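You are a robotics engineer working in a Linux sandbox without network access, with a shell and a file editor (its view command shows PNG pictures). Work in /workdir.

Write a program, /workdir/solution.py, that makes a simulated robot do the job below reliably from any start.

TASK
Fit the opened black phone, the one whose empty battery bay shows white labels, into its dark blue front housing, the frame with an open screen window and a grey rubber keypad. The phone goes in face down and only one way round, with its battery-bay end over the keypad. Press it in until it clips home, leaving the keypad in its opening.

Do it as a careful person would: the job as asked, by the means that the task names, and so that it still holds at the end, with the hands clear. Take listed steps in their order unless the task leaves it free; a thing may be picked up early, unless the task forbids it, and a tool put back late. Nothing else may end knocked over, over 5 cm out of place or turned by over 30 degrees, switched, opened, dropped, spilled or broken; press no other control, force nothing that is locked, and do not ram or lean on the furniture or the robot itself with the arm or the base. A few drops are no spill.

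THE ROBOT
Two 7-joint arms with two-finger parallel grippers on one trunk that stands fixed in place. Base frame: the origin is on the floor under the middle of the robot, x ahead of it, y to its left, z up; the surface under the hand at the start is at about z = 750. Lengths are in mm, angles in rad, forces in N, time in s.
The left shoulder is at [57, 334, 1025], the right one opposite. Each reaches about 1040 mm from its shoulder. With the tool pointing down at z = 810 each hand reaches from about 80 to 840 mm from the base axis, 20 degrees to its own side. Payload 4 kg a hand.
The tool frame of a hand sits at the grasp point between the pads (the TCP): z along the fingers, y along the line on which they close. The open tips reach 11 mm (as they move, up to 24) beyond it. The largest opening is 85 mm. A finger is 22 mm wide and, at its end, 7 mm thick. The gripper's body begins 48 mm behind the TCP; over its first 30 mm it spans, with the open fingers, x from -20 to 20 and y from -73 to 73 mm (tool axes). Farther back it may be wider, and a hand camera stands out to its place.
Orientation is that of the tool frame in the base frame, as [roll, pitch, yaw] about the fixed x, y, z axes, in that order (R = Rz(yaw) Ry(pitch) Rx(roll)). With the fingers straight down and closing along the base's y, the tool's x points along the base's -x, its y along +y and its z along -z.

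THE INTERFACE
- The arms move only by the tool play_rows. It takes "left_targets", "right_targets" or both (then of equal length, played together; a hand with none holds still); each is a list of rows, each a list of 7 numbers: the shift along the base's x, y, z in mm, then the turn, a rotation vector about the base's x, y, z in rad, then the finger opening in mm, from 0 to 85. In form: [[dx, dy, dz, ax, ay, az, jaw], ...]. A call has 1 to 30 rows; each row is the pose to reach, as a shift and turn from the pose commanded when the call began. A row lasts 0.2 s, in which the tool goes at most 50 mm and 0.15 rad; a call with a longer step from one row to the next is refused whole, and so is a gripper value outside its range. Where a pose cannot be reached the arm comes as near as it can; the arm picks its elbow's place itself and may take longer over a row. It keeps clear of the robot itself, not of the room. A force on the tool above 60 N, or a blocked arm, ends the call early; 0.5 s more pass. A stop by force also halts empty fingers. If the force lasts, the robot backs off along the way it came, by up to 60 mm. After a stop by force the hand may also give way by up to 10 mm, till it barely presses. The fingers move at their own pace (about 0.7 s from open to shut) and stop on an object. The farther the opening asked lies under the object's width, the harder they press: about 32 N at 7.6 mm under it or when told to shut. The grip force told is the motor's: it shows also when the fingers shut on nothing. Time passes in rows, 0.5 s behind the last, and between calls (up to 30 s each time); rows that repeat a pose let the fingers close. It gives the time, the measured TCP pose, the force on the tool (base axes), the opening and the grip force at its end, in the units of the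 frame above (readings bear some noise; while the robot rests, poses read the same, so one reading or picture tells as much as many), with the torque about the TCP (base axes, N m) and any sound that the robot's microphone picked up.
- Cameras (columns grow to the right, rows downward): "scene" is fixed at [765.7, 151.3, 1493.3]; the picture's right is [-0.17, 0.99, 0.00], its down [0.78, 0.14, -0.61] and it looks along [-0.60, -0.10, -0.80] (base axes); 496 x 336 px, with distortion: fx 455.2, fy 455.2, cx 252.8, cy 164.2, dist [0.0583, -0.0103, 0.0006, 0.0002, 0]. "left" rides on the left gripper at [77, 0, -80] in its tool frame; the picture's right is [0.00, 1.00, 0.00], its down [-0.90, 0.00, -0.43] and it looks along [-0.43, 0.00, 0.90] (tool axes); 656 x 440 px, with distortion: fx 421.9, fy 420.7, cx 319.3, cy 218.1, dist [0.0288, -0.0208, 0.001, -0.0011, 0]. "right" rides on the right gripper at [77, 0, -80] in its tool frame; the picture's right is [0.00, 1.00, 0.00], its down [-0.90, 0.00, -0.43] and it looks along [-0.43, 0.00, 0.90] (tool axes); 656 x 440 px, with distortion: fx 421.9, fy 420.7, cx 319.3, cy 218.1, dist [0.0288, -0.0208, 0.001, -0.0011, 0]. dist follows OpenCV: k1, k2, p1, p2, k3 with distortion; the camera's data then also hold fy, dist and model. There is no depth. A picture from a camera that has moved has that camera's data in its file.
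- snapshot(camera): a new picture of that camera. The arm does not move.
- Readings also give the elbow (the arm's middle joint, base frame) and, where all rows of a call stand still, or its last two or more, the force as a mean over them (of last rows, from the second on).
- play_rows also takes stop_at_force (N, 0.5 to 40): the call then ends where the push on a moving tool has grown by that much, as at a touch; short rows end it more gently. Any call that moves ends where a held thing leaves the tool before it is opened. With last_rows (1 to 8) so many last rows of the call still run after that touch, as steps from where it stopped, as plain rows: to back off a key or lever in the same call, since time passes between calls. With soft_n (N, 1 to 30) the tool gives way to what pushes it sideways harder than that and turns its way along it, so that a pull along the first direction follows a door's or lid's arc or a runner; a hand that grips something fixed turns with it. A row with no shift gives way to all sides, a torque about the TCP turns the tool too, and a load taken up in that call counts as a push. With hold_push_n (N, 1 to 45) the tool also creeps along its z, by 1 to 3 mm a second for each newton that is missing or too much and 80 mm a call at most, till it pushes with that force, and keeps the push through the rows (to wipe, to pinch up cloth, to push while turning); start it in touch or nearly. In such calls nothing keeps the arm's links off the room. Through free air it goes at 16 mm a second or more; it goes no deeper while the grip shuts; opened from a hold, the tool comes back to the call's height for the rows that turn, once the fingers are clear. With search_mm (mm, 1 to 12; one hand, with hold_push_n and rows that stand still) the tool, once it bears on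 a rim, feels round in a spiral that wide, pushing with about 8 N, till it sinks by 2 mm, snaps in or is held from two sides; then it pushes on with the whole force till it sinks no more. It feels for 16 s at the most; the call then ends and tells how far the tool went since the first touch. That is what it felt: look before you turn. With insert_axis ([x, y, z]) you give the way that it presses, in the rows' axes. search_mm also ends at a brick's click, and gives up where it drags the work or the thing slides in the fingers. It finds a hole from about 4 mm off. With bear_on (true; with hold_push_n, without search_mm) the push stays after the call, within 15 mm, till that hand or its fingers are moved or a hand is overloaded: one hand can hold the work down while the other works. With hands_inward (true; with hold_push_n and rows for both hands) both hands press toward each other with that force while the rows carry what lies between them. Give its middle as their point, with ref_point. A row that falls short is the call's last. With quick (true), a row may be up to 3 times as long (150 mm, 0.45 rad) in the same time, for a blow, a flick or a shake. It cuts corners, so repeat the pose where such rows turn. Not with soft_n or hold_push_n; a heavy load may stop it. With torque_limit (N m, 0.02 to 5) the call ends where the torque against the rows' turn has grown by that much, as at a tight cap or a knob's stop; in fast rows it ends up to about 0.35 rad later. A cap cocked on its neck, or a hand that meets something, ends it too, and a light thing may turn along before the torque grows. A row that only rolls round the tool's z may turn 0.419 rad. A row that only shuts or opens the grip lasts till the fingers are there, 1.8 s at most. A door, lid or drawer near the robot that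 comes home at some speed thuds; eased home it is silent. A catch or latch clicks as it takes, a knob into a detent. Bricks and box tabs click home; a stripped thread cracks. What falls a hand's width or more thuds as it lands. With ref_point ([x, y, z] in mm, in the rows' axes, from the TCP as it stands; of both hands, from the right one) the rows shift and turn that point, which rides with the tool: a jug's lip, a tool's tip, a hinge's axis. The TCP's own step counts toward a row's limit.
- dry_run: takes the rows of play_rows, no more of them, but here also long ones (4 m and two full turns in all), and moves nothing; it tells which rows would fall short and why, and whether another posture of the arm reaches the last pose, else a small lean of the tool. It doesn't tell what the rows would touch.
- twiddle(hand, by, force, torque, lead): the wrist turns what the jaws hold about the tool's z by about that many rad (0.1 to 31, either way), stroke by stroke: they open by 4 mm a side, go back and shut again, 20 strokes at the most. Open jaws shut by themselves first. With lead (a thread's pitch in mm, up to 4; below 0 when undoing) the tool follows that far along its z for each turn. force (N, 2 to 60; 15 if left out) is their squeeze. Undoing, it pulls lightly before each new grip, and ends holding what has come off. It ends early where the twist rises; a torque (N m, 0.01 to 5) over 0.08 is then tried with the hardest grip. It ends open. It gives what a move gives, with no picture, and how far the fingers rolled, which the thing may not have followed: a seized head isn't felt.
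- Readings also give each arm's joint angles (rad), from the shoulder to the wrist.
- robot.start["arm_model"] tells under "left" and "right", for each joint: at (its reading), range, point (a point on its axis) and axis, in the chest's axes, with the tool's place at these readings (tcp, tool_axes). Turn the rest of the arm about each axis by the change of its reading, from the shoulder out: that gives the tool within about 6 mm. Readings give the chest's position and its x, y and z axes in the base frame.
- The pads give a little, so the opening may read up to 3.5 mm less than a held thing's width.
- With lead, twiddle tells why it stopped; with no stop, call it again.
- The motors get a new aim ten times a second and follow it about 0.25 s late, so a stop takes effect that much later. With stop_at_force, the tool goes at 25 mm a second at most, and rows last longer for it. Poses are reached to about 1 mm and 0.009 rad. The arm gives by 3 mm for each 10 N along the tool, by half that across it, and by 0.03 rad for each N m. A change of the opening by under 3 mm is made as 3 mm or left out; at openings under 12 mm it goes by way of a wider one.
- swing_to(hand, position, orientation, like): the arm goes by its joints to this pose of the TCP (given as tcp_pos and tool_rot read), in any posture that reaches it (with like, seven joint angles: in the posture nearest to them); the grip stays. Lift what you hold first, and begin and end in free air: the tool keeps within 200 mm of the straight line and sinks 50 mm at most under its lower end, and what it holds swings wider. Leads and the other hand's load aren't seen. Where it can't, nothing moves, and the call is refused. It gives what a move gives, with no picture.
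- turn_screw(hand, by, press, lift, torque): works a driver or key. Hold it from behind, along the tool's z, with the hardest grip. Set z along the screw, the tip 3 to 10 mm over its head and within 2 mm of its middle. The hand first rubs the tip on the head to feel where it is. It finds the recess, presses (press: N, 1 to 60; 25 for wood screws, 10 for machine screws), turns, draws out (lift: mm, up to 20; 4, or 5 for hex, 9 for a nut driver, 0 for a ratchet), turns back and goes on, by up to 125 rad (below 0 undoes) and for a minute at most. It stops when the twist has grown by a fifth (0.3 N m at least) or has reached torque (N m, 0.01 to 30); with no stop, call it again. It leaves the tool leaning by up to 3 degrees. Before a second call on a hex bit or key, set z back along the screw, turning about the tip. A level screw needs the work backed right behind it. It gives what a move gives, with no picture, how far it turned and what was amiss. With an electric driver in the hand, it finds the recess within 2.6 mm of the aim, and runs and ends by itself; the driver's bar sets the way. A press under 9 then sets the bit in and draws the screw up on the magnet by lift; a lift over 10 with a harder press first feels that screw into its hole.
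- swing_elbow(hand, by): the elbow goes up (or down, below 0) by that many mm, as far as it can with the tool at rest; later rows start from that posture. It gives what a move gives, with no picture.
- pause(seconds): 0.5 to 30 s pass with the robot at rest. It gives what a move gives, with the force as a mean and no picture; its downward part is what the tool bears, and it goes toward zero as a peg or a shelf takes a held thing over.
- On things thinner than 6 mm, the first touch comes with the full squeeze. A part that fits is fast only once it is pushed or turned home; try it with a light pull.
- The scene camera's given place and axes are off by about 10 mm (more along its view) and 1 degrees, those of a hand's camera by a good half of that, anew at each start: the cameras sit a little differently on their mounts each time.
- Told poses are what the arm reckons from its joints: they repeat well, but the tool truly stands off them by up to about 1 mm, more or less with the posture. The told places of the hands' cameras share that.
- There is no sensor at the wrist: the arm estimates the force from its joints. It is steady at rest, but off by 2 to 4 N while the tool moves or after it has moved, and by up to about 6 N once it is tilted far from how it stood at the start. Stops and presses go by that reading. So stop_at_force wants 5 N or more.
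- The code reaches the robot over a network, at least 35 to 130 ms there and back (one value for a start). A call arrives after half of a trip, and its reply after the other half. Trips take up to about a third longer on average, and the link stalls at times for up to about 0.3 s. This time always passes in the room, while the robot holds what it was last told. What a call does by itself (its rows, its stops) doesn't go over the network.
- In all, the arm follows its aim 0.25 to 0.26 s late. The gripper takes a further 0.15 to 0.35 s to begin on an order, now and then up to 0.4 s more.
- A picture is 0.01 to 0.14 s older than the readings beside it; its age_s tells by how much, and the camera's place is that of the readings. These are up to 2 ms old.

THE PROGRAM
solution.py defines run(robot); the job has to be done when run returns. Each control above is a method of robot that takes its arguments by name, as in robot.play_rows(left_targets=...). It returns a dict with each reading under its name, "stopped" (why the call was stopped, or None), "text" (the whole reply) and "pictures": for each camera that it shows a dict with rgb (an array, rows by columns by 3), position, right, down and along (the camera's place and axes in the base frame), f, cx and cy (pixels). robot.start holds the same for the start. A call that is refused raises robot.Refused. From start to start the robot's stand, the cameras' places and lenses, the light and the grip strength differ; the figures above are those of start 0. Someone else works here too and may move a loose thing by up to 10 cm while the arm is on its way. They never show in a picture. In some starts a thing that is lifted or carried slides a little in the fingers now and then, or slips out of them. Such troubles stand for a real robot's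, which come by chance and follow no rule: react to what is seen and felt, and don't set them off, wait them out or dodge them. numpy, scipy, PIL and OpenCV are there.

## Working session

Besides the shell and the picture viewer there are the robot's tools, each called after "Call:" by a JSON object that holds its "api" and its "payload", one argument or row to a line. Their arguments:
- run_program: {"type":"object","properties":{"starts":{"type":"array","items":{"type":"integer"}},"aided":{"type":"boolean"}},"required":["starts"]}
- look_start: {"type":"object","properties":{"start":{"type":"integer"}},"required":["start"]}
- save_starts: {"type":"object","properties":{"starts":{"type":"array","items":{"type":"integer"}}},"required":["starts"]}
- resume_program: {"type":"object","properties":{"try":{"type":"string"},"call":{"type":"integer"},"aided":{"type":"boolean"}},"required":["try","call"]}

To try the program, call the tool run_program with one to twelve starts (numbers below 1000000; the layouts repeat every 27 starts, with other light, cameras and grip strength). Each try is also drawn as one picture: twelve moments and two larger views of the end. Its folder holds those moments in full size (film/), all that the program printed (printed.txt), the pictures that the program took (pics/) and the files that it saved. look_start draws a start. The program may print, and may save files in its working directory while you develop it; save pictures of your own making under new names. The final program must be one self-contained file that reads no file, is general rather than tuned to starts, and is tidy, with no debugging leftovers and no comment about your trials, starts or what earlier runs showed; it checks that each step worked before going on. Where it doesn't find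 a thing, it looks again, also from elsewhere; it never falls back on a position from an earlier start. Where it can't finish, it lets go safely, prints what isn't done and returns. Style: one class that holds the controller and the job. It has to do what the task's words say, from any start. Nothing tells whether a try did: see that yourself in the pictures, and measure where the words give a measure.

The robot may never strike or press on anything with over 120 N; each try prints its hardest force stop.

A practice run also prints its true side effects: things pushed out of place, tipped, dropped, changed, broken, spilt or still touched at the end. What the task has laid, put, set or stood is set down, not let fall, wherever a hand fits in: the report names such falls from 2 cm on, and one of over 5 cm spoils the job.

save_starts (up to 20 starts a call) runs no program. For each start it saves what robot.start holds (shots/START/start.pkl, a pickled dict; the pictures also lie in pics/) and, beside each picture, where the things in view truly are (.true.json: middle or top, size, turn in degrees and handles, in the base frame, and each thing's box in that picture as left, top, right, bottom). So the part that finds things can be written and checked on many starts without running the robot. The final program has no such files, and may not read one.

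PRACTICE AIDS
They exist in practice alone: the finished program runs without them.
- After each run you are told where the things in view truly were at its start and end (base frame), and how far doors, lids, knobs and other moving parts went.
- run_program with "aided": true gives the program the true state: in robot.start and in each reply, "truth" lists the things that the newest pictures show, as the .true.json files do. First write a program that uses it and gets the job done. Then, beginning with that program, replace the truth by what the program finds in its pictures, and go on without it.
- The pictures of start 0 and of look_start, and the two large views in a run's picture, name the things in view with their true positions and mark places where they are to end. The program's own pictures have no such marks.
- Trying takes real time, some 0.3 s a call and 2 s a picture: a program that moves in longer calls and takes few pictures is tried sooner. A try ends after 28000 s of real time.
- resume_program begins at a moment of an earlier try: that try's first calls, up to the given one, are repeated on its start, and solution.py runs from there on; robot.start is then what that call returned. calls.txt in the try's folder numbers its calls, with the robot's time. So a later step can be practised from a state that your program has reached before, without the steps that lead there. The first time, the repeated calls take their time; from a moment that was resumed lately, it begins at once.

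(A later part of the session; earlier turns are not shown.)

Call:
{"api": "run_program", "payload": {
  "starts": [133,134,135,136,137,138,139,140,141,142,143,144]
}}

```text
start 133: the program ran to its end; ended at 82 s after 70 calls; force stops 0; side effects: none; picture: runs/031_start133/film.png
truly, at the start (base frame, mm): phone front housing middle [410.0, 90.0, 754.0], turned 90.0 degrees; hot air station middle [545.0, -316.0, 817.0], turned -90.0 degrees; hot air heat knob middle [469.0, -302.0, 808.0], turned to -0.0 degrees (shut -120.0, open 120.0); hot air handpiece middle [584.0, -238.0, 795.0], turned -180.0 degrees; hot air switch middle [474.0, -345.0, 807.0], turned to 12.0 degrees (shut 12.0, open -12.0); red screwdriver middle [536.0, -88.0, 756.0], turned 98.0 degrees; yellow screwdriver middle [513.0, -78.0, 756.0], turned 87.0 degrees; hot air station plug middle [510.0, 300.0, 783.0], turned 90.0 degrees; hot air cradle middle [593.0, -238.0, 780.0], turned 90.0 degrees; grey phone battery middle [545.0, 150.0, 753.0], turned 172.0 degrees; board brush middle [625.0, -70.0, 758.0], turned 94.0 degrees; opened keypad phone middle [410.0, -50.0, 756.0], turned 90.0 degrees; blue phone battery middle [605.0, 125.0, 753.0], turned -160.0 degrees; hot air station flex middle [513.0, 68.0, 757.0]; rubber keypad middle [441.0, 90.0, 751.0], turned 90.0 degrees; charging hub plug middle [510.0, 397.0, 783.0], turned 90.0 degrees
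truly, at the end (base frame, mm): phone front housing middle [411.0, 91.0, 754.0], turned 90.0 degrees; opened keypad phone middle [411.0, 91.0, 759.0], turned 90.0 degrees; rubber keypad middle [442.0, 91.0, 751.0], turned 90.0 degrees; hot air station flex middle [513.0, 68.0, 757.0]; parts tray middle [550.0, 45.0, 759.0], turned 92.0 degrees; grey phone battery middle [545.0, 150.0, 753.0], turned 172.0 degrees; blue phone battery middle [605.0, 125.0, 753.0], turned -160.0 degrees; hot air station plug middle [510.0, 300.0, 783.0], turned 90.0 degrees; yellow screwdriver middle [513.0, -78.0, 756.0], turned 87.0 degrees; charging hub plug middle [510.0, 397.0, 783.0], turned 90.0 degrees; red screwdriver middle [536.0, -88.0, 756.0], turned 98.0 degrees; board brush middle [625.0, -70.0, 758.0], turned 94.0 degrees; green flux lid middle [698.0, 28.0, 771.0], turned -100.0 degrees; flux jar middle [698.0, 28.0, 762.0], turned -100.0 degrees; cream socket adaptor middle [739.0, 183.0, 841.0], turned 80.0 degrees; board shield middle [695.0, -80.0, 752.0], turned 93.0 degrees
truly, parts that move: hot air heat knob turns from -120 (shut) to 120 (open) degrees: -0 at the start, -0 to -0 on the way, -0 at the end; hot air switch turns from 12 (shut) to -12 (open) degrees: 12 at the start, 12 to 12 on the way, 12 at the end
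The phone is clipped into its housing.

start 134: the program ran to its end; ended at 85 s after 71 calls; force stops 0; side effects: none; picture: runs/031_start134/film.png
truly, at the start (base frame, mm): phone front housing middle [410.0, 90.0, 754.0], turned 90.0 degrees; hot air station plug middle [510.0, 300.0, 783.0], turned 90.0 degrees; charging hub plug middle [510.0, 397.0, 783.0], turned 90.0 degrees; hot air station middle [545.0, -316.0, 817.0], turned -90.0 degrees; hot air heat knob middle [469.0, -302.0, 808.0], turned to -0.0 degrees (shut -120.0, open 120.0); black phone charger middle [510.0, 494.0, 792.0], turned 90.0 degrees; hot air switch middle [474.0, -345.0, 807.0], turned to 12.0 degrees (shut 12.0, open -12.0); hot air handpiece middle [584.0, -238.0, 795.0], turned -180.0 degrees; steel power unit middle [730.0, 261.0, 786.0], turned 107.0 degrees; grey phone battery middle [545.0, 150.0, 753.0], turned 172.0 degrees; hot air cradle middle [593.0, -238.0, 780.0], turned 90.0 degrees; cream socket adaptor middle [739.0, 183.0, 841.0], turned 80.0 degrees; red screwdriver middle [536.0, -88.0, 756.0], turned 98.0 degrees; yellow screwdriver middle [513.0, -78.0, 756.0], turned 87.0 degrees; blue phone battery middle [605.0, 125.0, 753.0], turned -160.0 degrees; soldering station plug middle [510.0, 591.0, 783.0], turned 90.0 degrees
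truly, at the end (base frame, mm): phone front housing middle [410.0, 89.0, 754.0], turned 90.0 degrees; opened keypad phone middle [411.0, 89.0, 759.0], turned 90.0 degrees; hot air station flex middle [513.0, 68.0, 757.0]; parts tray middle [550.0, 45.0, 759.0], turned 92.0 degrees; grey phone battery middle [545.0, 150.0, 753.0], turned 172.0 degrees; blue phone battery middle [605.0, 125.0, 753.0], turned -160.0 degrees; hot air station plug middle [510.0, 300.0, 783.0], turned 90.0 degrees; yellow screwdriver middle [513.0, -78.0, 756.0], turned 87.0 degrees; black phone charger middle [510.0, 494.0, 792.0], turned 90.0 degrees; charging hub plug middle [510.0, 397.0, 783.0], turned 90.0 degrees; red screwdriver middle [536.0, -88.0, 756.0], turned 98.0 degrees; board brush middle [625.0, -70.0, 758.0], turned 94.0 degrees; soldering station plug middle [510.0, 591.0, 783.0], turned 90.0 degrees; cream socket adaptor middle [739.0, 183.0, 841.0], turned 80.0 degrees; steel power unit middle [730.0, 261.0, 786.0], turned 107.0 degrees; alcohol dispenser middle [700.0, 550.0, 784.0], turned 90.0 degrees
truly, parts that move: hot air heat knob turns from -120 (shut) to 120 (open) degrees: -0 at the start, -0 to -0 on the way, -0 at the end; hot air switch turns from 12 (shut) to -12 (open) degrees: 12 at the start, 12 to 12 on the way, 12 at the end
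The phone is clipped into its housing.

start 135: the program ran to its end; ended at 100 s after 86 calls; force stops 0; side effects: none; picture: runs/031_start135/film.png
truly, at the start (base frame, mm): phone front housing middle [410.0, 140.0, 754.0], turned 90.0 degrees; hot air station plug middle [510.0, 350.0, 783.0], turned 90.0 degrees; charging hub plug middle [510.0, 447.0, 783.0], turned 90.0 degrees; hot air station middle [545.0, -266.0, 817.0], turned -90.0 degrees; hot air handpiece middle [584.0, -188.0, 795.0], turned -180.0 degrees; hot air heat knob middle [469.0, -252.0, 808.0], turned to -0.0 degrees (shut -120.0, open 120.0); black phone charger middle [510.0, 544.0, 792.0], turned 90.0 degrees; red screwdriver middle [536.0, -38.0, 756.0], turned 98.0 degrees; hot air switch middle [474.0, -295.0, 807.0], turned to 12.0 degrees (shut 12.0, open -12.0); grey phone battery middle [545.0, 200.0, 753.0], turned 172.0 degrees; hot air cradle middle [593.0, -188.0, 780.0], turned 90.0 degrees; yellow screwdriver middle [513.0, -28.0, 756.0], turned 87.0 degrees; steel power unit middle [730.0, 312.0, 786.0], turned 107.0 degrees; cream socket adaptor middle [739.0, 233.0, 841.0], turned 80.0 degrees; blue phone battery middle [605.0, 175.0, 753.0], turned -160.0 degrees; board brush middle [625.0, -20.0, 758.0], turned 94.0 degrees
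truly, at the end (base frame, mm): phone front housing middle [410.0, 140.0, 754.0], turned 90.0 degrees; opened keypad phone middle [411.0, 140.0, 759.0], turned 90.0 degrees; rubber keypad middle [441.0, 140.0, 751.0], turned 90.0 degrees; hot air station flex middle [513.0, 118.0, 757.0]; parts tray middle [550.0, 95.0, 759.0], turned 92.0 degrees; grey phone battery middle [545.0, 200.0, 753.0], turned 172.0 degrees; blue phone battery middle [605.0, 175.0, 753.0], turned -160.0 degrees; yellow screwdriver middle [513.0, -28.0, 756.0], turned 87.0 degrees; hot air station plug middle [510.0, 350.0, 783.0], turned 90.0 degrees; charging hub plug middle [510.0, 447.0, 783.0], turned 90.0 degrees; red screwdriver middle [536.0, -38.0, 756.0], turned 98.0 degrees; black phone charger middle [510.0, 544.0, 792.0], turned 90.0 degrees; board brush middle [625.0, -20.0, 758.0], turned 94.0 degrees; green flux lid middle [698.0, 78.0, 771.0], turned -100.0 degrees; flux jar middle [698.0, 78.0, 762.0], turned -100.0 degrees; cream socket adaptor middle [739.0, 233.0, 841.0], turned 80.0 degrees
truly, parts that move: hot air heat knob turns from -120 (shut) to 120 (open) degrees: -0 at the start, -0 to -0 on the way, -0 at the end; hot air switch turns from 12 (shut) to -12 (open) degrees: 12 at the start, 12 to 12 on the way, 12 at the end
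Setback: the phone slipped out of the fingers.
The phone is clipped into its housing.

start 136: the program ran to its end; ended at 84 s after 70 calls; force stops 0; side effects: none; picture: runs/031_start136/film.png
truly, at the start (base frame, mm): phone front housing middle [410.0, 40.0, 754.0], turned 90.0 degrees; hot air station middle [545.0, -366.0, 817.0], turned -90.0 degrees; hot air heat knob middle [469.0, -352.0, 808.0], turned to -0.0 degrees (shut -120.0, open 120.0); hot air switch middle [474.0, -395.0, 807.0], turned to 12.0 degrees (shut 12.0, open -12.0); hot air handpiece middle [584.0, -288.0, 795.0], turned -180.0 degrees; hot air station plug middle [510.0, 250.0, 783.0], turned 90.0 degrees; grey phone battery middle [545.0, 100.0, 753.0], turned 172.0 degrees; hot air cradle middle [593.0, -288.0, 780.0], turned 90.0 degrees; blue phone battery middle [605.0, 75.0, 753.0], turned -160.0 degrees; hot air station flex middle [513.0, 18.0, 757.0]; cream socket adaptor middle [739.0, 133.0, 841.0], turned 80.0 degrees; rubber keypad middle [441.0, 40.0, 751.0], turned 90.0 degrees; parts tray middle [550.0, -5.0, 759.0], turned 92.0 degrees; red screwdriver middle [536.0, -138.0, 756.0], turned 98.0 degrees; yellow screwdriver middle [513.0, -128.0, 756.0], turned 87.0 degrees; steel power unit middle [730.0, 211.0, 786.0], turned 107.0 degrees
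truly, at the end (base frame, mm): phone front housing middle [410.0, 40.0, 754.0], turned 90.0 degrees; opened keypad phone middle [411.0, 40.0, 759.0], turned 90.0 degrees; rubber keypad middle [441.0, 40.0, 751.0], turned 90.0 degrees; hot air station flex middle [513.0, 18.0, 757.0]; parts tray middle [550.0, -5.0, 759.0], turned 92.0 degrees; grey phone battery middle [545.0, 100.0, 753.0], turned 172.0 degrees; blue phone battery middle [605.0, 75.0, 753.0], turned -160.0 degrees; hot air station plug middle [510.0, 250.0, 783.0], turned 90.0 degrees; yellow screwdriver middle [513.0, -128.0, 756.0], turned 87.0 degrees; red screwdriver middle [536.0, -138.0, 756.0], turned 98.0 degrees; charging hub plug middle [510.0, 347.0, 783.0], turned 90.0 degrees; board brush middle [625.0, -120.0, 758.0], turned 94.0 degrees; green flux lid middle [698.0, -22.0, 771.0], turned -100.0 degrees; flux jar middle [698.0, -22.0, 762.0], turned -100.0 degrees; cream socket adaptor middle [739.0, 133.0, 841.0], turned 80.0 degrees; board shield middle [695.0, -130.0, 752.0], turned 93.0 degrees
truly, parts that move: hot air heat knob turns from -120 (shut) to 120 (open) degrees: -0 at the start, -0 to -0 on the way, -0 at the end; hot air switch turns from 12 (shut) to -12 (open) degrees: 12 at the start, 12 to 12 on the way, 12 at the end
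The phone is clipped into its housing.

start 137: the program ran to its end; ended at 100 s after 85 calls; force stops 0; side effects: none; picture: runs/031_start137/film.png
truly, at the start (base frame, mm): phone front housing middle [410.0, 90.0, 754.0], turned 90.0 degrees; hot air station middle [545.0, -316.0, 817.0], turned -90.0 degrees; hot air heat knob middle [469.0, -302.0, 808.0], turned to -0.0 degrees (shut -120.0, open 120.0); hot air handpiece middle [584.0, -238.0, 795.0], turned -180.0 degrees; hot air station plug middle [510.0, 300.0, 783.0], turned 90.0 degrees; hot air switch middle [474.0, -345.0, 807.0], turned to 12.0 degrees (shut 12.0, open -12.0); red screwdriver middle [536.0, -88.0, 756.0], turned 98.0 degrees; yellow screwdriver middle [513.0, -78.0, 756.0], turned 87.0 degrees; hot air cradle middle [593.0, -238.0, 780.0], turned 90.0 degrees; charging hub plug middle [510.0, 397.0, 783.0], turned 90.0 degrees; board brush middle [625.0, -70.0, 758.0], turned 94.0 degrees; grey phone battery middle [545.0, 150.0, 753.0], turned 172.0 degrees; opened keypad phone middle [410.0, -50.0, 756.0], turned 90.0 degrees; cream socket adaptor middle [739.0, 183.0, 841.0], turned 80.0 degrees; rubber keypad middle [441.0, 90.0, 751.0], turned 90.0 degrees; loudspeaker module middle [705.0, -155.0, 752.0], turned 140.0 degrees
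truly, at the end (base frame, mm): phone front housing middle [412.0, 90.0, 754.0], turned 90.0 degrees; opened keypad phone middle [412.0, 90.0, 759.0], turned 90.0 degrees; rubber keypad middle [443.0, 90.0, 751.0], turned 90.0 degrees; hot air station flex middle [513.0, 68.0, 757.0]; parts tray middle [550.0, 45.0, 759.0], turned 92.0 degrees; grey phone battery middle [545.0, 150.0, 753.0], turned 172.0 degrees; blue phone battery middle [605.0, 125.0, 753.0], turned -160.0 degrees; hot air station plug middle [510.0, 300.0, 783.0], turned 90.0 degrees; yellow screwdriver middle [513.0, -78.0, 756.0], turned 87.0 degrees; black phone charger middle [510.0, 494.0, 792.0], turned 90.0 degrees; charging hub plug middle [510.0, 397.0, 783.0], turned 90.0 degrees; red screwdriver middle [536.0, -88.0, 756.0], turned 98.0 degrees; board brush middle [625.0, -70.0, 758.0], turned 94.0 degrees; green flux lid middle [698.0, 28.0, 771.0], turned -100.0 degrees; flux jar middle [698.0, 28.0, 762.0], turned -100.0 degrees; cream socket adaptor middle [739.0, 183.0, 841.0], turned 80.0 degrees
truly, parts that move: hot air heat knob turns from -120 (shut) to 120 (open) degrees: -0 at the start, -0 to -0 on the way, -0 at the end; hot air switch turns from 12 (shut) to -12 (open) degrees: 12 at the start, 12 to 12 on the way, 12 at the end
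Setback: the phone slipped out of the fingers.
The phone is clipped into its housing.

start 138: the program ran to its end; ended at 82 s after 70 calls; force stops 0; side effects: none; picture: runs/031_start138/film.png
truly, at the start (base frame, mm): phone front housing middle [410.0, 140.0, 754.0], turned 90.0 degrees; hot air handpiece middle [584.0, -188.0, 795.0], turned -180.0 degrees; red screwdriver middle [536.0, -38.0, 756.0], turned 98.0 degrees; hot air station middle [545.0, -266.0, 817.0], turned -90.0 degrees; yellow screwdriver middle [513.0, -28.0, 756.0], turned 87.0 degrees; hot air station plug middle [510.0, 350.0, 783.0], turned 90.0 degrees; hot air heat knob middle [469.0, -252.0, 808.0], turned to -0.0 degrees (shut -120.0, open 120.0); hot air cradle middle [593.0, -188.0, 780.0], turned 90.0 degrees; board brush middle [625.0, -20.0, 758.0], turned 94.0 degrees; charging hub plug middle [510.0, 447.0, 783.0], turned 90.0 degrees; grey phone battery middle [545.0, 200.0, 753.0], turned 172.0 degrees; opened keypad phone middle [410.0, 0.0, 756.0], turned 90.0 degrees; cream socket adaptor middle [739.0, 233.0, 841.0], turned 80.0 degrees; loudspeaker module middle [705.0, -105.0, 752.0], turned 140.0 degrees; cracked phone shell middle [702.0, -65.0, 753.0], turned 91.0 degrees; board shield middle [695.0, -30.0, 752.0], turned 93.0 degrees
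truly, at the end (base frame, mm): phone front housing middle [410.0, 140.0, 754.0], turned 90.0 degrees; opened keypad phone middle [411.0, 140.0, 759.0], turned 90.0 degrees; rubber keypad middle [442.0, 140.0, 751.0], turned 90.0 degrees; hot air station flex middle [513.0, 118.0, 757.0]; parts tray middle [550.0, 95.0, 759.0], turned 92.0 degrees; grey phone battery middle [545.0, 200.0, 753.0], turned 172.0 degrees; blue phone battery middle [605.0, 175.0, 753.0], turned -160.0 degrees; hot air station plug middle [510.0, 350.0, 783.0], turned 90.0 degrees; yellow screwdriver middle [513.0, -28.0, 756.0], turned 87.0 degrees; charging hub plug middle [510.0, 447.0, 783.0], turned 90.0 degrees; red screwdriver middle [536.0, -38.0, 756.0], turned 98.0 degrees; board brush middle [625.0, -20.0, 758.0], turned 94.0 degrees; green flux lid middle [698.0, 78.0, 771.0], turned -100.0 degrees; flux jar middle [698.0, 78.0, 762.0], turned -100.0 degrees; cream socket adaptor middle [739.0, 233.0, 841.0], turned 80.0 degrees; steel power unit middle [730.0, 312.0, 786.0], turned 107.0 degrees
truly, parts that move: hot air heat knob turns from -120 (shut) to 120 (open) degrees: -0 at the start, -0 to -0 on the way, -0 at the end
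The phone is clipped into its housing.

start 139: the program ran to its end; ended at 81 s after 70 calls; force stops 0; side effects: none; picture: runs/031_start139/film.png
truly, at the start (base frame, mm): phone front housing middle [410.0, 40.0, 754.0], turned 90.0 degrees; hot air station middle [545.0, -366.0, 817.0], turned -90.0 degrees; hot air handpiece middle [584.0, -288.0, 795.0], turned -180.0 degrees; hot air cradle middle [593.0, -288.0, 780.0], turned 90.0 degrees; hot air station plug middle [510.0, 250.0, 783.0], turned 90.0 degrees; red screwdriver middle [536.0, -138.0, 756.0], turned 98.0 degrees; charging hub plug middle [510.0, 347.0, 783.0], turned 90.0 degrees; yellow screwdriver middle [513.0, -128.0, 756.0], turned 87.0 degrees; loudspeaker module middle [705.0, -205.0, 752.0], turned 140.0 degrees; board brush middle [625.0, -120.0, 758.0], turned 94.0 degrees; grey phone battery middle [545.0, 100.0, 753.0], turned 172.0 degrees; cracked phone shell middle [702.0, -165.0, 753.0], turned 91.0 degrees; glue cap middle [767.0, -208.0, 766.0], turned 90.0 degrees; board shield middle [695.0, -130.0, 752.0], turned 93.0 degrees; cream socket adaptor middle [739.0, 133.0, 841.0], turned 80.0 degrees; meter stand middle [787.0, -354.0, 768.0], turned to 0.0 degrees (shut 74.0, open 0.0)
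truly, at the end (base frame, mm): phone front housing middle [410.0, 40.0, 754.0], turned 90.0 degrees; opened keypad phone middle [410.0, 40.0, 759.0], turned 90.0 degrees; rubber keypad middle [441.0, 40.0, 751.0], turned 90.0 degrees; hot air station flex middle [513.0, 18.0, 757.0]; parts tray middle [550.0, -5.0, 759.0], turned 92.0 degrees; grey phone battery middle [545.0, 100.0, 753.0], turned 172.0 degrees; blue phone battery middle [605.0, 75.0, 753.0], turned -160.0 degrees; hot air station plug middle [510.0, 250.0, 783.0], turned 90.0 degrees; yellow screwdriver middle [513.0, -128.0, 756.0], turned 87.0 degrees; black phone charger middle [510.0, 444.0, 792.0], turned 90.0 degrees; red screwdriver middle [536.0, -138.0, 756.0], turned 98.0 degrees; charging hub plug middle [510.0, 347.0, 783.0], turned 90.0 degrees; board brush middle [625.0, -120.0, 758.0], turned 94.0 degrees; green flux lid middle [698.0, -22.0, 771.0], turned -100.0 degrees; flux jar middle [698.0, -22.0, 762.0], turned -100.0 degrees; cream socket adaptor middle [739.0, 133.0, 841.0], turned 80.0 degrees
truly, parts that move: meter stand turns from 74 (shut) to 0 (open) degrees: 0 at the start, 0 to 0 on the way, 0 at the end
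The phone is clipped into its housing.

start 140: the program ran to its end; ended at 85 s after 73 calls; force stops 0; side effects: none; picture: runs/031_start140/film.png
truly, at the start (base frame, mm): phone front housing middle [410.0, 90.0, 754.0], turned 90.0 degrees; hot air handpiece middle [584.0, -238.0, 795.0], turned -180.0 degrees; hot air station middle [545.0, -316.0, 817.0], turned -90.0 degrees; hot air heat knob middle [469.0, -302.0, 808.0], turned to -0.0 degrees (shut -120.0, open 120.0); red screwdriver middle [536.0, -88.0, 756.0], turned 98.0 degrees; yellow screwdriver middle [513.0, -78.0, 756.0], turned 87.0 degrees; hot air cradle middle [593.0, -238.0, 780.0], turned 90.0 degrees; hot air switch middle [474.0, -345.0, 807.0], turned to 12.0 degrees (shut 12.0, open -12.0); hot air station plug middle [510.0, 300.0, 783.0], turned 90.0 degrees; board brush middle [625.0, -70.0, 758.0], turned 94.0 degrees; opened keypad phone middle [410.0, -50.0, 756.0], turned 90.0 degrees; loudspeaker module middle [705.0, -155.0, 752.0], turned 140.0 degrees; charging hub plug middle [510.0, 397.0, 783.0], turned 90.0 degrees; cracked phone shell middle [702.0, -115.0, 753.0], turned 91.0 degrees; board shield middle [695.0, -80.0, 752.0], turned 93.0 degrees; parts tray middle [550.0, 45.0, 759.0], turned 92.0 degrees
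truly, at the end (base frame, mm): phone front housing middle [411.0, 89.0, 754.0], turned 90.0 degrees; opened keypad phone middle [411.0, 89.0, 759.0], turned 90.0 degrees; rubber keypad middle [442.0, 89.0, 751.0], turned 90.0 degrees; hot air station flex middle [513.0, 68.0, 757.0]; parts tray middle [550.0, 45.0, 759.0], turned 92.0 degrees; grey phone battery middle [545.0, 150.0, 753.0], turned 172.0 degrees; blue phone battery middle [605.0, 125.0, 753.0], turned -160.0 degrees; hot air station plug middle [510.0, 300.0, 783.0], turned 90.0 degrees; yellow screwdriver middle [513.0, -78.0, 756.0], turned 87.0 degrees; black phone charger middle [510.0, 494.0, 792.0], turned 90.0 degrees; charging hub plug middle [510.0, 397.0, 783.0], turned 90.0 degrees; red screwdriver middle [536.0, -88.0, 756.0], turned 98.0 degrees; board brush middle [625.0, -70.0, 758.0], turned 94.0 degrees; soldering station plug middle [510.0, 591.0, 783.0], turned 90.0 degrees; green flux lid middle [698.0, 28.0, 771.0], turned -100.0 degrees; flux jar middle [698.0, 28.0, 762.0], turned -100.0 degrees
truly, parts that move: hot air heat knob turns from -120 (shut) to 120 (open) degrees: -0 at the start, -0 to -0 on the way, -0 at the end; hot air switch turns from 12 (shut) to -12 (open) degrees: 12 at the start, 12 to 12 on the way, 12 at the end
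The phone is clipped into its housing.

start 141: the program ran to its end; ended at 88 s after 71 calls; force stops 0; side effects: none; picture: runs/031_start141/film.png
truly, at the start (base frame, mm): phone front housing middle [410.0, 140.0, 754.0], turned 90.0 degrees; hot air handpiece middle [584.0, -188.0, 795.0], turned -180.0 degrees; hot air station plug middle [510.0, 350.0, 783.0], turned 90.0 degrees; hot air station middle [545.0, -266.0, 817.0], turned -90.0 degrees; hot air heat knob middle [469.0, -252.0, 808.0], turned to -0.0 degrees (shut -120.0, open 120.0); red screwdriver middle [536.0, -38.0, 756.0], turned 98.0 degrees; yellow screwdriver middle [513.0, -28.0, 756.0], turned 87.0 degrees; hot air cradle middle [593.0, -188.0, 780.0], turned 90.0 degrees; charging hub plug middle [510.0, 447.0, 783.0], turned 90.0 degrees; hot air switch middle [474.0, -295.0, 807.0], turned to 12.0 degrees (shut 12.0, open -12.0); board brush middle [625.0, -20.0, 758.0], turned 94.0 degrees; grey phone battery middle [545.0, 200.0, 753.0], turned 172.0 degrees; cream socket adaptor middle [739.0, 233.0, 841.0], turned 80.0 degrees; opened keypad phone middle [410.0, 0.0, 756.0], turned 90.0 degrees; steel power unit middle [730.0, 311.0, 786.0], turned 107.0 degrees; loudspeaker module middle [705.0, -105.0, 752.0], turned 140.0 degrees
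truly, at the end (base frame, mm): phone front housing middle [410.0, 140.0, 754.0], turned 90.0 degrees; opened keypad phone middle [410.0, 140.0, 759.0], turned 90.0 degrees; rubber keypad middle [441.0, 139.0, 751.0], turned 90.0 degrees; hot air station flex middle [513.0, 118.0, 757.0]; parts tray middle [550.0, 95.0, 759.0], turned 92.0 degrees; grey phone battery middle [545.0, 200.0, 753.0], turned 172.0 degrees; blue phone battery middle [605.0, 175.0, 753.0], turned -160.0 degrees; hot air station plug middle [510.0, 350.0, 783.0], turned 90.0 degrees; yellow screwdriver middle [513.0, -28.0, 756.0], turned 87.0 degrees; charging hub plug middle [510.0, 447.0, 783.0], turned 90.0 degrees; red screwdriver middle [536.0, -38.0, 756.0], turned 98.0 degrees; black phone charger middle [510.0, 544.0, 792.0], turned 90.0 degrees; board brush middle [625.0, -20.0, 758.0], turned 94.0 degrees; green flux lid middle [698.0, 78.0, 771.0], turned -100.0 degrees; flux jar middle [698.0, 78.0, 762.0], turned -100.0 degrees; cream socket adaptor middle [739.0, 233.0, 841.0], turned 80.0 degrees
truly, parts that move: hot air heat knob turns from -120 (shut) to 120 (open) degrees: -0 at the start, -0 to -0 on the way, -0 at the end; hot air switch turns from 12 (shut) to -12 (open) degrees: 12 at the start, 12 to 12 on the way, 12 at the end
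The phone is clipped into its housing.

start 142: the program ran to its end; ended at 83 s after 70 calls; force stops 0; side effects: none; picture: runs/031_start142/film.png
truly, at the start (base frame, mm): phone front housing middle [410.0, 40.0, 754.0], turned 90.0 degrees; hot air station middle [545.0, -366.0, 817.0], turned -90.0 degrees; hot air heat knob middle [469.0, -352.0, 808.0], turned to -0.0 degrees (shut -120.0, open 120.0); hot air switch middle [474.0, -395.0, 807.0], turned to 12.0 degrees (shut 12.0, open -12.0); hot air handpiece middle [584.0, -288.0, 795.0], turned -180.0 degrees; hot air cradle middle [593.0, -288.0, 780.0], turned 90.0 degrees; hot air station plug middle [510.0, 250.0, 783.0], turned 90.0 degrees; red screwdriver middle [536.0, -138.0, 756.0], turned 98.0 degrees; grey phone battery middle [545.0, 100.0, 753.0], turned 172.0 degrees; yellow screwdriver middle [513.0, -128.0, 756.0], turned 87.0 degrees; cream socket adaptor middle [739.0, 133.0, 841.0], turned 80.0 degrees; charging hub plug middle [510.0, 347.0, 783.0], turned 90.0 degrees; blue phone battery middle [605.0, 75.0, 753.0], turned -160.0 degrees; hot air station flex middle [513.0, 18.0, 757.0]; rubber keypad middle [441.0, 40.0, 751.0], turned 90.0 degrees; board brush middle [625.0, -120.0, 758.0], turned 94.0 degrees
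truly, at the end (base frame, mm): phone front housing middle [410.0, 41.0, 754.0], turned 90.0 degrees; opened keypad phone middle [411.0, 41.0, 759.0], turned 90.0 degrees; rubber keypad middle [441.0, 40.0, 751.0], turned 90.0 degrees; hot air station flex middle [513.0, 18.0, 757.0]; parts tray middle [550.0, -5.0, 759.0], turned 92.0 degrees; grey phone battery middle [545.0, 100.0, 753.0], turned 172.0 degrees; blue phone battery middle [605.0, 75.0, 753.0], turned -160.0 degrees; hot air station plug middle [510.0, 250.0, 783.0], turned 90.0 degrees; yellow screwdriver middle [513.0, -128.0, 756.0], turned 87.0 degrees; red screwdriver middle [536.0, -138.0, 756.0], turned 98.0 degrees; charging hub plug middle [510.0, 347.0, 783.0], turned 90.0 degrees; board brush middle [625.0, -120.0, 758.0], turned 94.0 degrees; green flux lid middle [698.0, -22.0, 771.0], turned -100.0 degrees; flux jar middle [698.0, -22.0, 762.0], turned -100.0 degrees; cream socket adaptor middle [739.0, 133.0, 841.0], turned 80.0 degrees; board shield middle [695.0, -130.0, 752.0], turned 93.0 degrees
truly, parts that move: hot air heat knob turns from -120 (shut) to 120 (open) degrees: -0 at the start, -0 to -0 on the way, -0 at the end; hot air switch turns from 12 (shut) to -12 (open) degrees: 12 at the start, 12 to 12 on the way, 12 at the end; meter stand turns from 74 (shut) to 0 (open) degrees: 0 at the start, 0 to 0 on the way, 0 at the end
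The phone is clipped into its housing.

start 143: the program ran to its end; ended at 84 s after 70 calls; force stops 0; side effects: none; picture: runs/031_start143/film.png
truly, at the start (base frame, mm): phone front housing middle [410.0, 90.0, 754.0], turned 90.0 degrees; hot air station middle [545.0, -316.0, 817.0], turned -90.0 degrees; hot air handpiece middle [584.0, -238.0, 795.0], turned -180.0 degrees; hot air station plug middle [510.0, 300.0, 783.0], turned 90.0 degrees; hot air heat knob middle [469.0, -302.0, 808.0], turned to -0.0 degrees (shut -120.0, open 120.0); hot air cradle middle [593.0, -238.0, 780.0], turned 90.0 degrees; grey phone battery middle [545.0, 150.0, 753.0], turned 172.0 degrees; charging hub plug middle [510.0, 397.0, 783.0], turned 90.0 degrees; cream socket adaptor middle [739.0, 183.0, 841.0], turned 80.0 degrees; blue phone battery middle [605.0, 125.0, 753.0], turned -160.0 degrees; red screwdriver middle [536.0, -88.0, 756.0], turned 98.0 degrees; steel power unit middle [730.0, 261.0, 786.0], turned 107.0 degrees; yellow screwdriver middle [513.0, -78.0, 756.0], turned 87.0 degrees; loudspeaker module middle [705.0, -155.0, 752.0], turned 140.0 degrees; board brush middle [625.0, -70.0, 758.0], turned 94.0 degrees; hot air station flex middle [513.0, 68.0, 757.0]
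truly, at the end (base frame, mm): phone front housing middle [410.0, 89.0, 754.0], turned 90.0 degrees; opened keypad phone middle [410.0, 89.0, 759.0], turned 90.0 degrees; rubber keypad middle [441.0, 89.0, 751.0], turned 90.0 degrees; hot air station flex middle [513.0, 68.0, 757.0]; parts tray middle [550.0, 45.0, 759.0], turned 92.0 degrees; grey phone battery middle [545.0, 150.0, 753.0], turned 172.0 degrees; blue phone battery middle [605.0, 125.0, 753.0], turned -160.0 degrees; hot air station plug middle [510.0, 300.0, 783.0], turned 90.0 degrees; yellow screwdriver middle [513.0, -78.0, 756.0], turned 87.0 degrees; black phone charger middle [510.0, 494.0, 792.0], turned 90.0 degrees; charging hub plug middle [510.0, 397.0, 783.0], turned 90.0 degrees; red screwdriver middle [536.0, -88.0, 756.0], turned 98.0 degrees; board brush middle [625.0, -70.0, 758.0], turned 94.0 degrees; soldering station plug middle [510.0, 591.0, 783.0], turned 90.0 degrees; green flux lid middle [698.0, 28.0, 771.0], turned -100.0 degrees; flux jar middle [698.0, 28.0, 762.0], turned -100.0 degrees
truly, parts that move: hot air heat knob turns from -120 (shut) to 120 (open) degrees: -0 at the start, -0 to -0 on the way, -0 at the end; meter stand turns from 74 (shut) to 0 (open) degrees: 0 at the start, 0 to 0 on the way, 0 at the end
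The phone is clipped into its housing.

start 144: the program ran to its end; ended at 88 s after 71 calls; force stops 0; side effects: none; picture: runs/031_start144/film.png
truly, at the start (base frame, mm): phone front housing middle [410.0, 140.0, 754.0], turned 90.0 degrees; hot air station plug middle [510.0, 350.0, 783.0], turned 90.0 degrees; hot air station middle [545.0, -266.0, 817.0], turned -90.0 degrees; hot air heat knob middle [469.0, -252.0, 808.0], turned to -0.0 degrees (shut -120.0, open 120.0); hot air handpiece middle [584.0, -188.0, 795.0], turned -180.0 degrees; hot air switch middle [474.0, -295.0, 807.0], turned to 12.0 degrees (shut 12.0, open -12.0); charging hub plug middle [510.0, 447.0, 783.0], turned 90.0 degrees; hot air cradle middle [593.0, -188.0, 780.0], turned 90.0 degrees; cream socket adaptor middle [739.0, 233.0, 841.0], turned 80.0 degrees; red screwdriver middle [536.0, -38.0, 756.0], turned 98.0 degrees; grey phone battery middle [545.0, 200.0, 753.0], turned 172.0 degrees; yellow screwdriver middle [513.0, -28.0, 756.0], turned 87.0 degrees; steel power unit middle [730.0, 311.0, 786.0], turned 107.0 degrees; blue phone battery middle [605.0, 175.0, 753.0], turned -160.0 degrees; board brush middle [625.0, -20.0, 758.0], turned 94.0 degrees; black phone charger middle [510.0, 544.0, 792.0], turned 90.0 degrees
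truly, at the end (base frame, mm): phone front housing middle [411.0, 139.0, 754.0], turned 90.0 degrees; opened keypad phone middle [411.0, 139.0, 759.0], turned 90.0 degrees; rubber keypad middle [441.0, 139.0, 751.0], turned 90.0 degrees; hot air station flex middle [513.0, 118.0, 757.0]; parts tray middle [550.0, 95.0, 759.0], turned 92.0 degrees; grey phone battery middle [545.0, 200.0, 753.0], turned 172.0 degrees; blue phone battery middle [605.0, 175.0, 753.0], turned -160.0 degrees; yellow screwdriver middle [513.0, -28.0, 756.0], turned 87.0 degrees; hot air station plug middle [510.0, 350.0, 783.0], turned 90.0 degrees; charging hub plug middle [510.0, 447.0, 783.0], turned 90.0 degrees; red screwdriver middle [536.0, -38.0, 756.0], turned 98.0 degrees; black phone charger middle [510.0, 544.0, 792.0], turned 90.0 degrees; board brush middle [625.0, -20.0, 758.0], turned 94.0 degrees; green flux lid middle [698.0, 78.0, 771.0], turned -100.0 degrees; flux jar middle [698.0, 78.0, 762.0], turned -100.0 degrees; cream socket adaptor middle [739.0, 233.0, 841.0], turned 80.0 degrees
truly, parts that move: hot air heat knob turns from -120 (shut) to 120 (open) degrees: -0 at the start, -0 to -0 on the way, -0 at the end; hot air switch turns from 12 (shut) to -12 (open) degrees: 12 at the start, 12 to 12 on the way, 12 at the end
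The phone is clipped into its housing.
```

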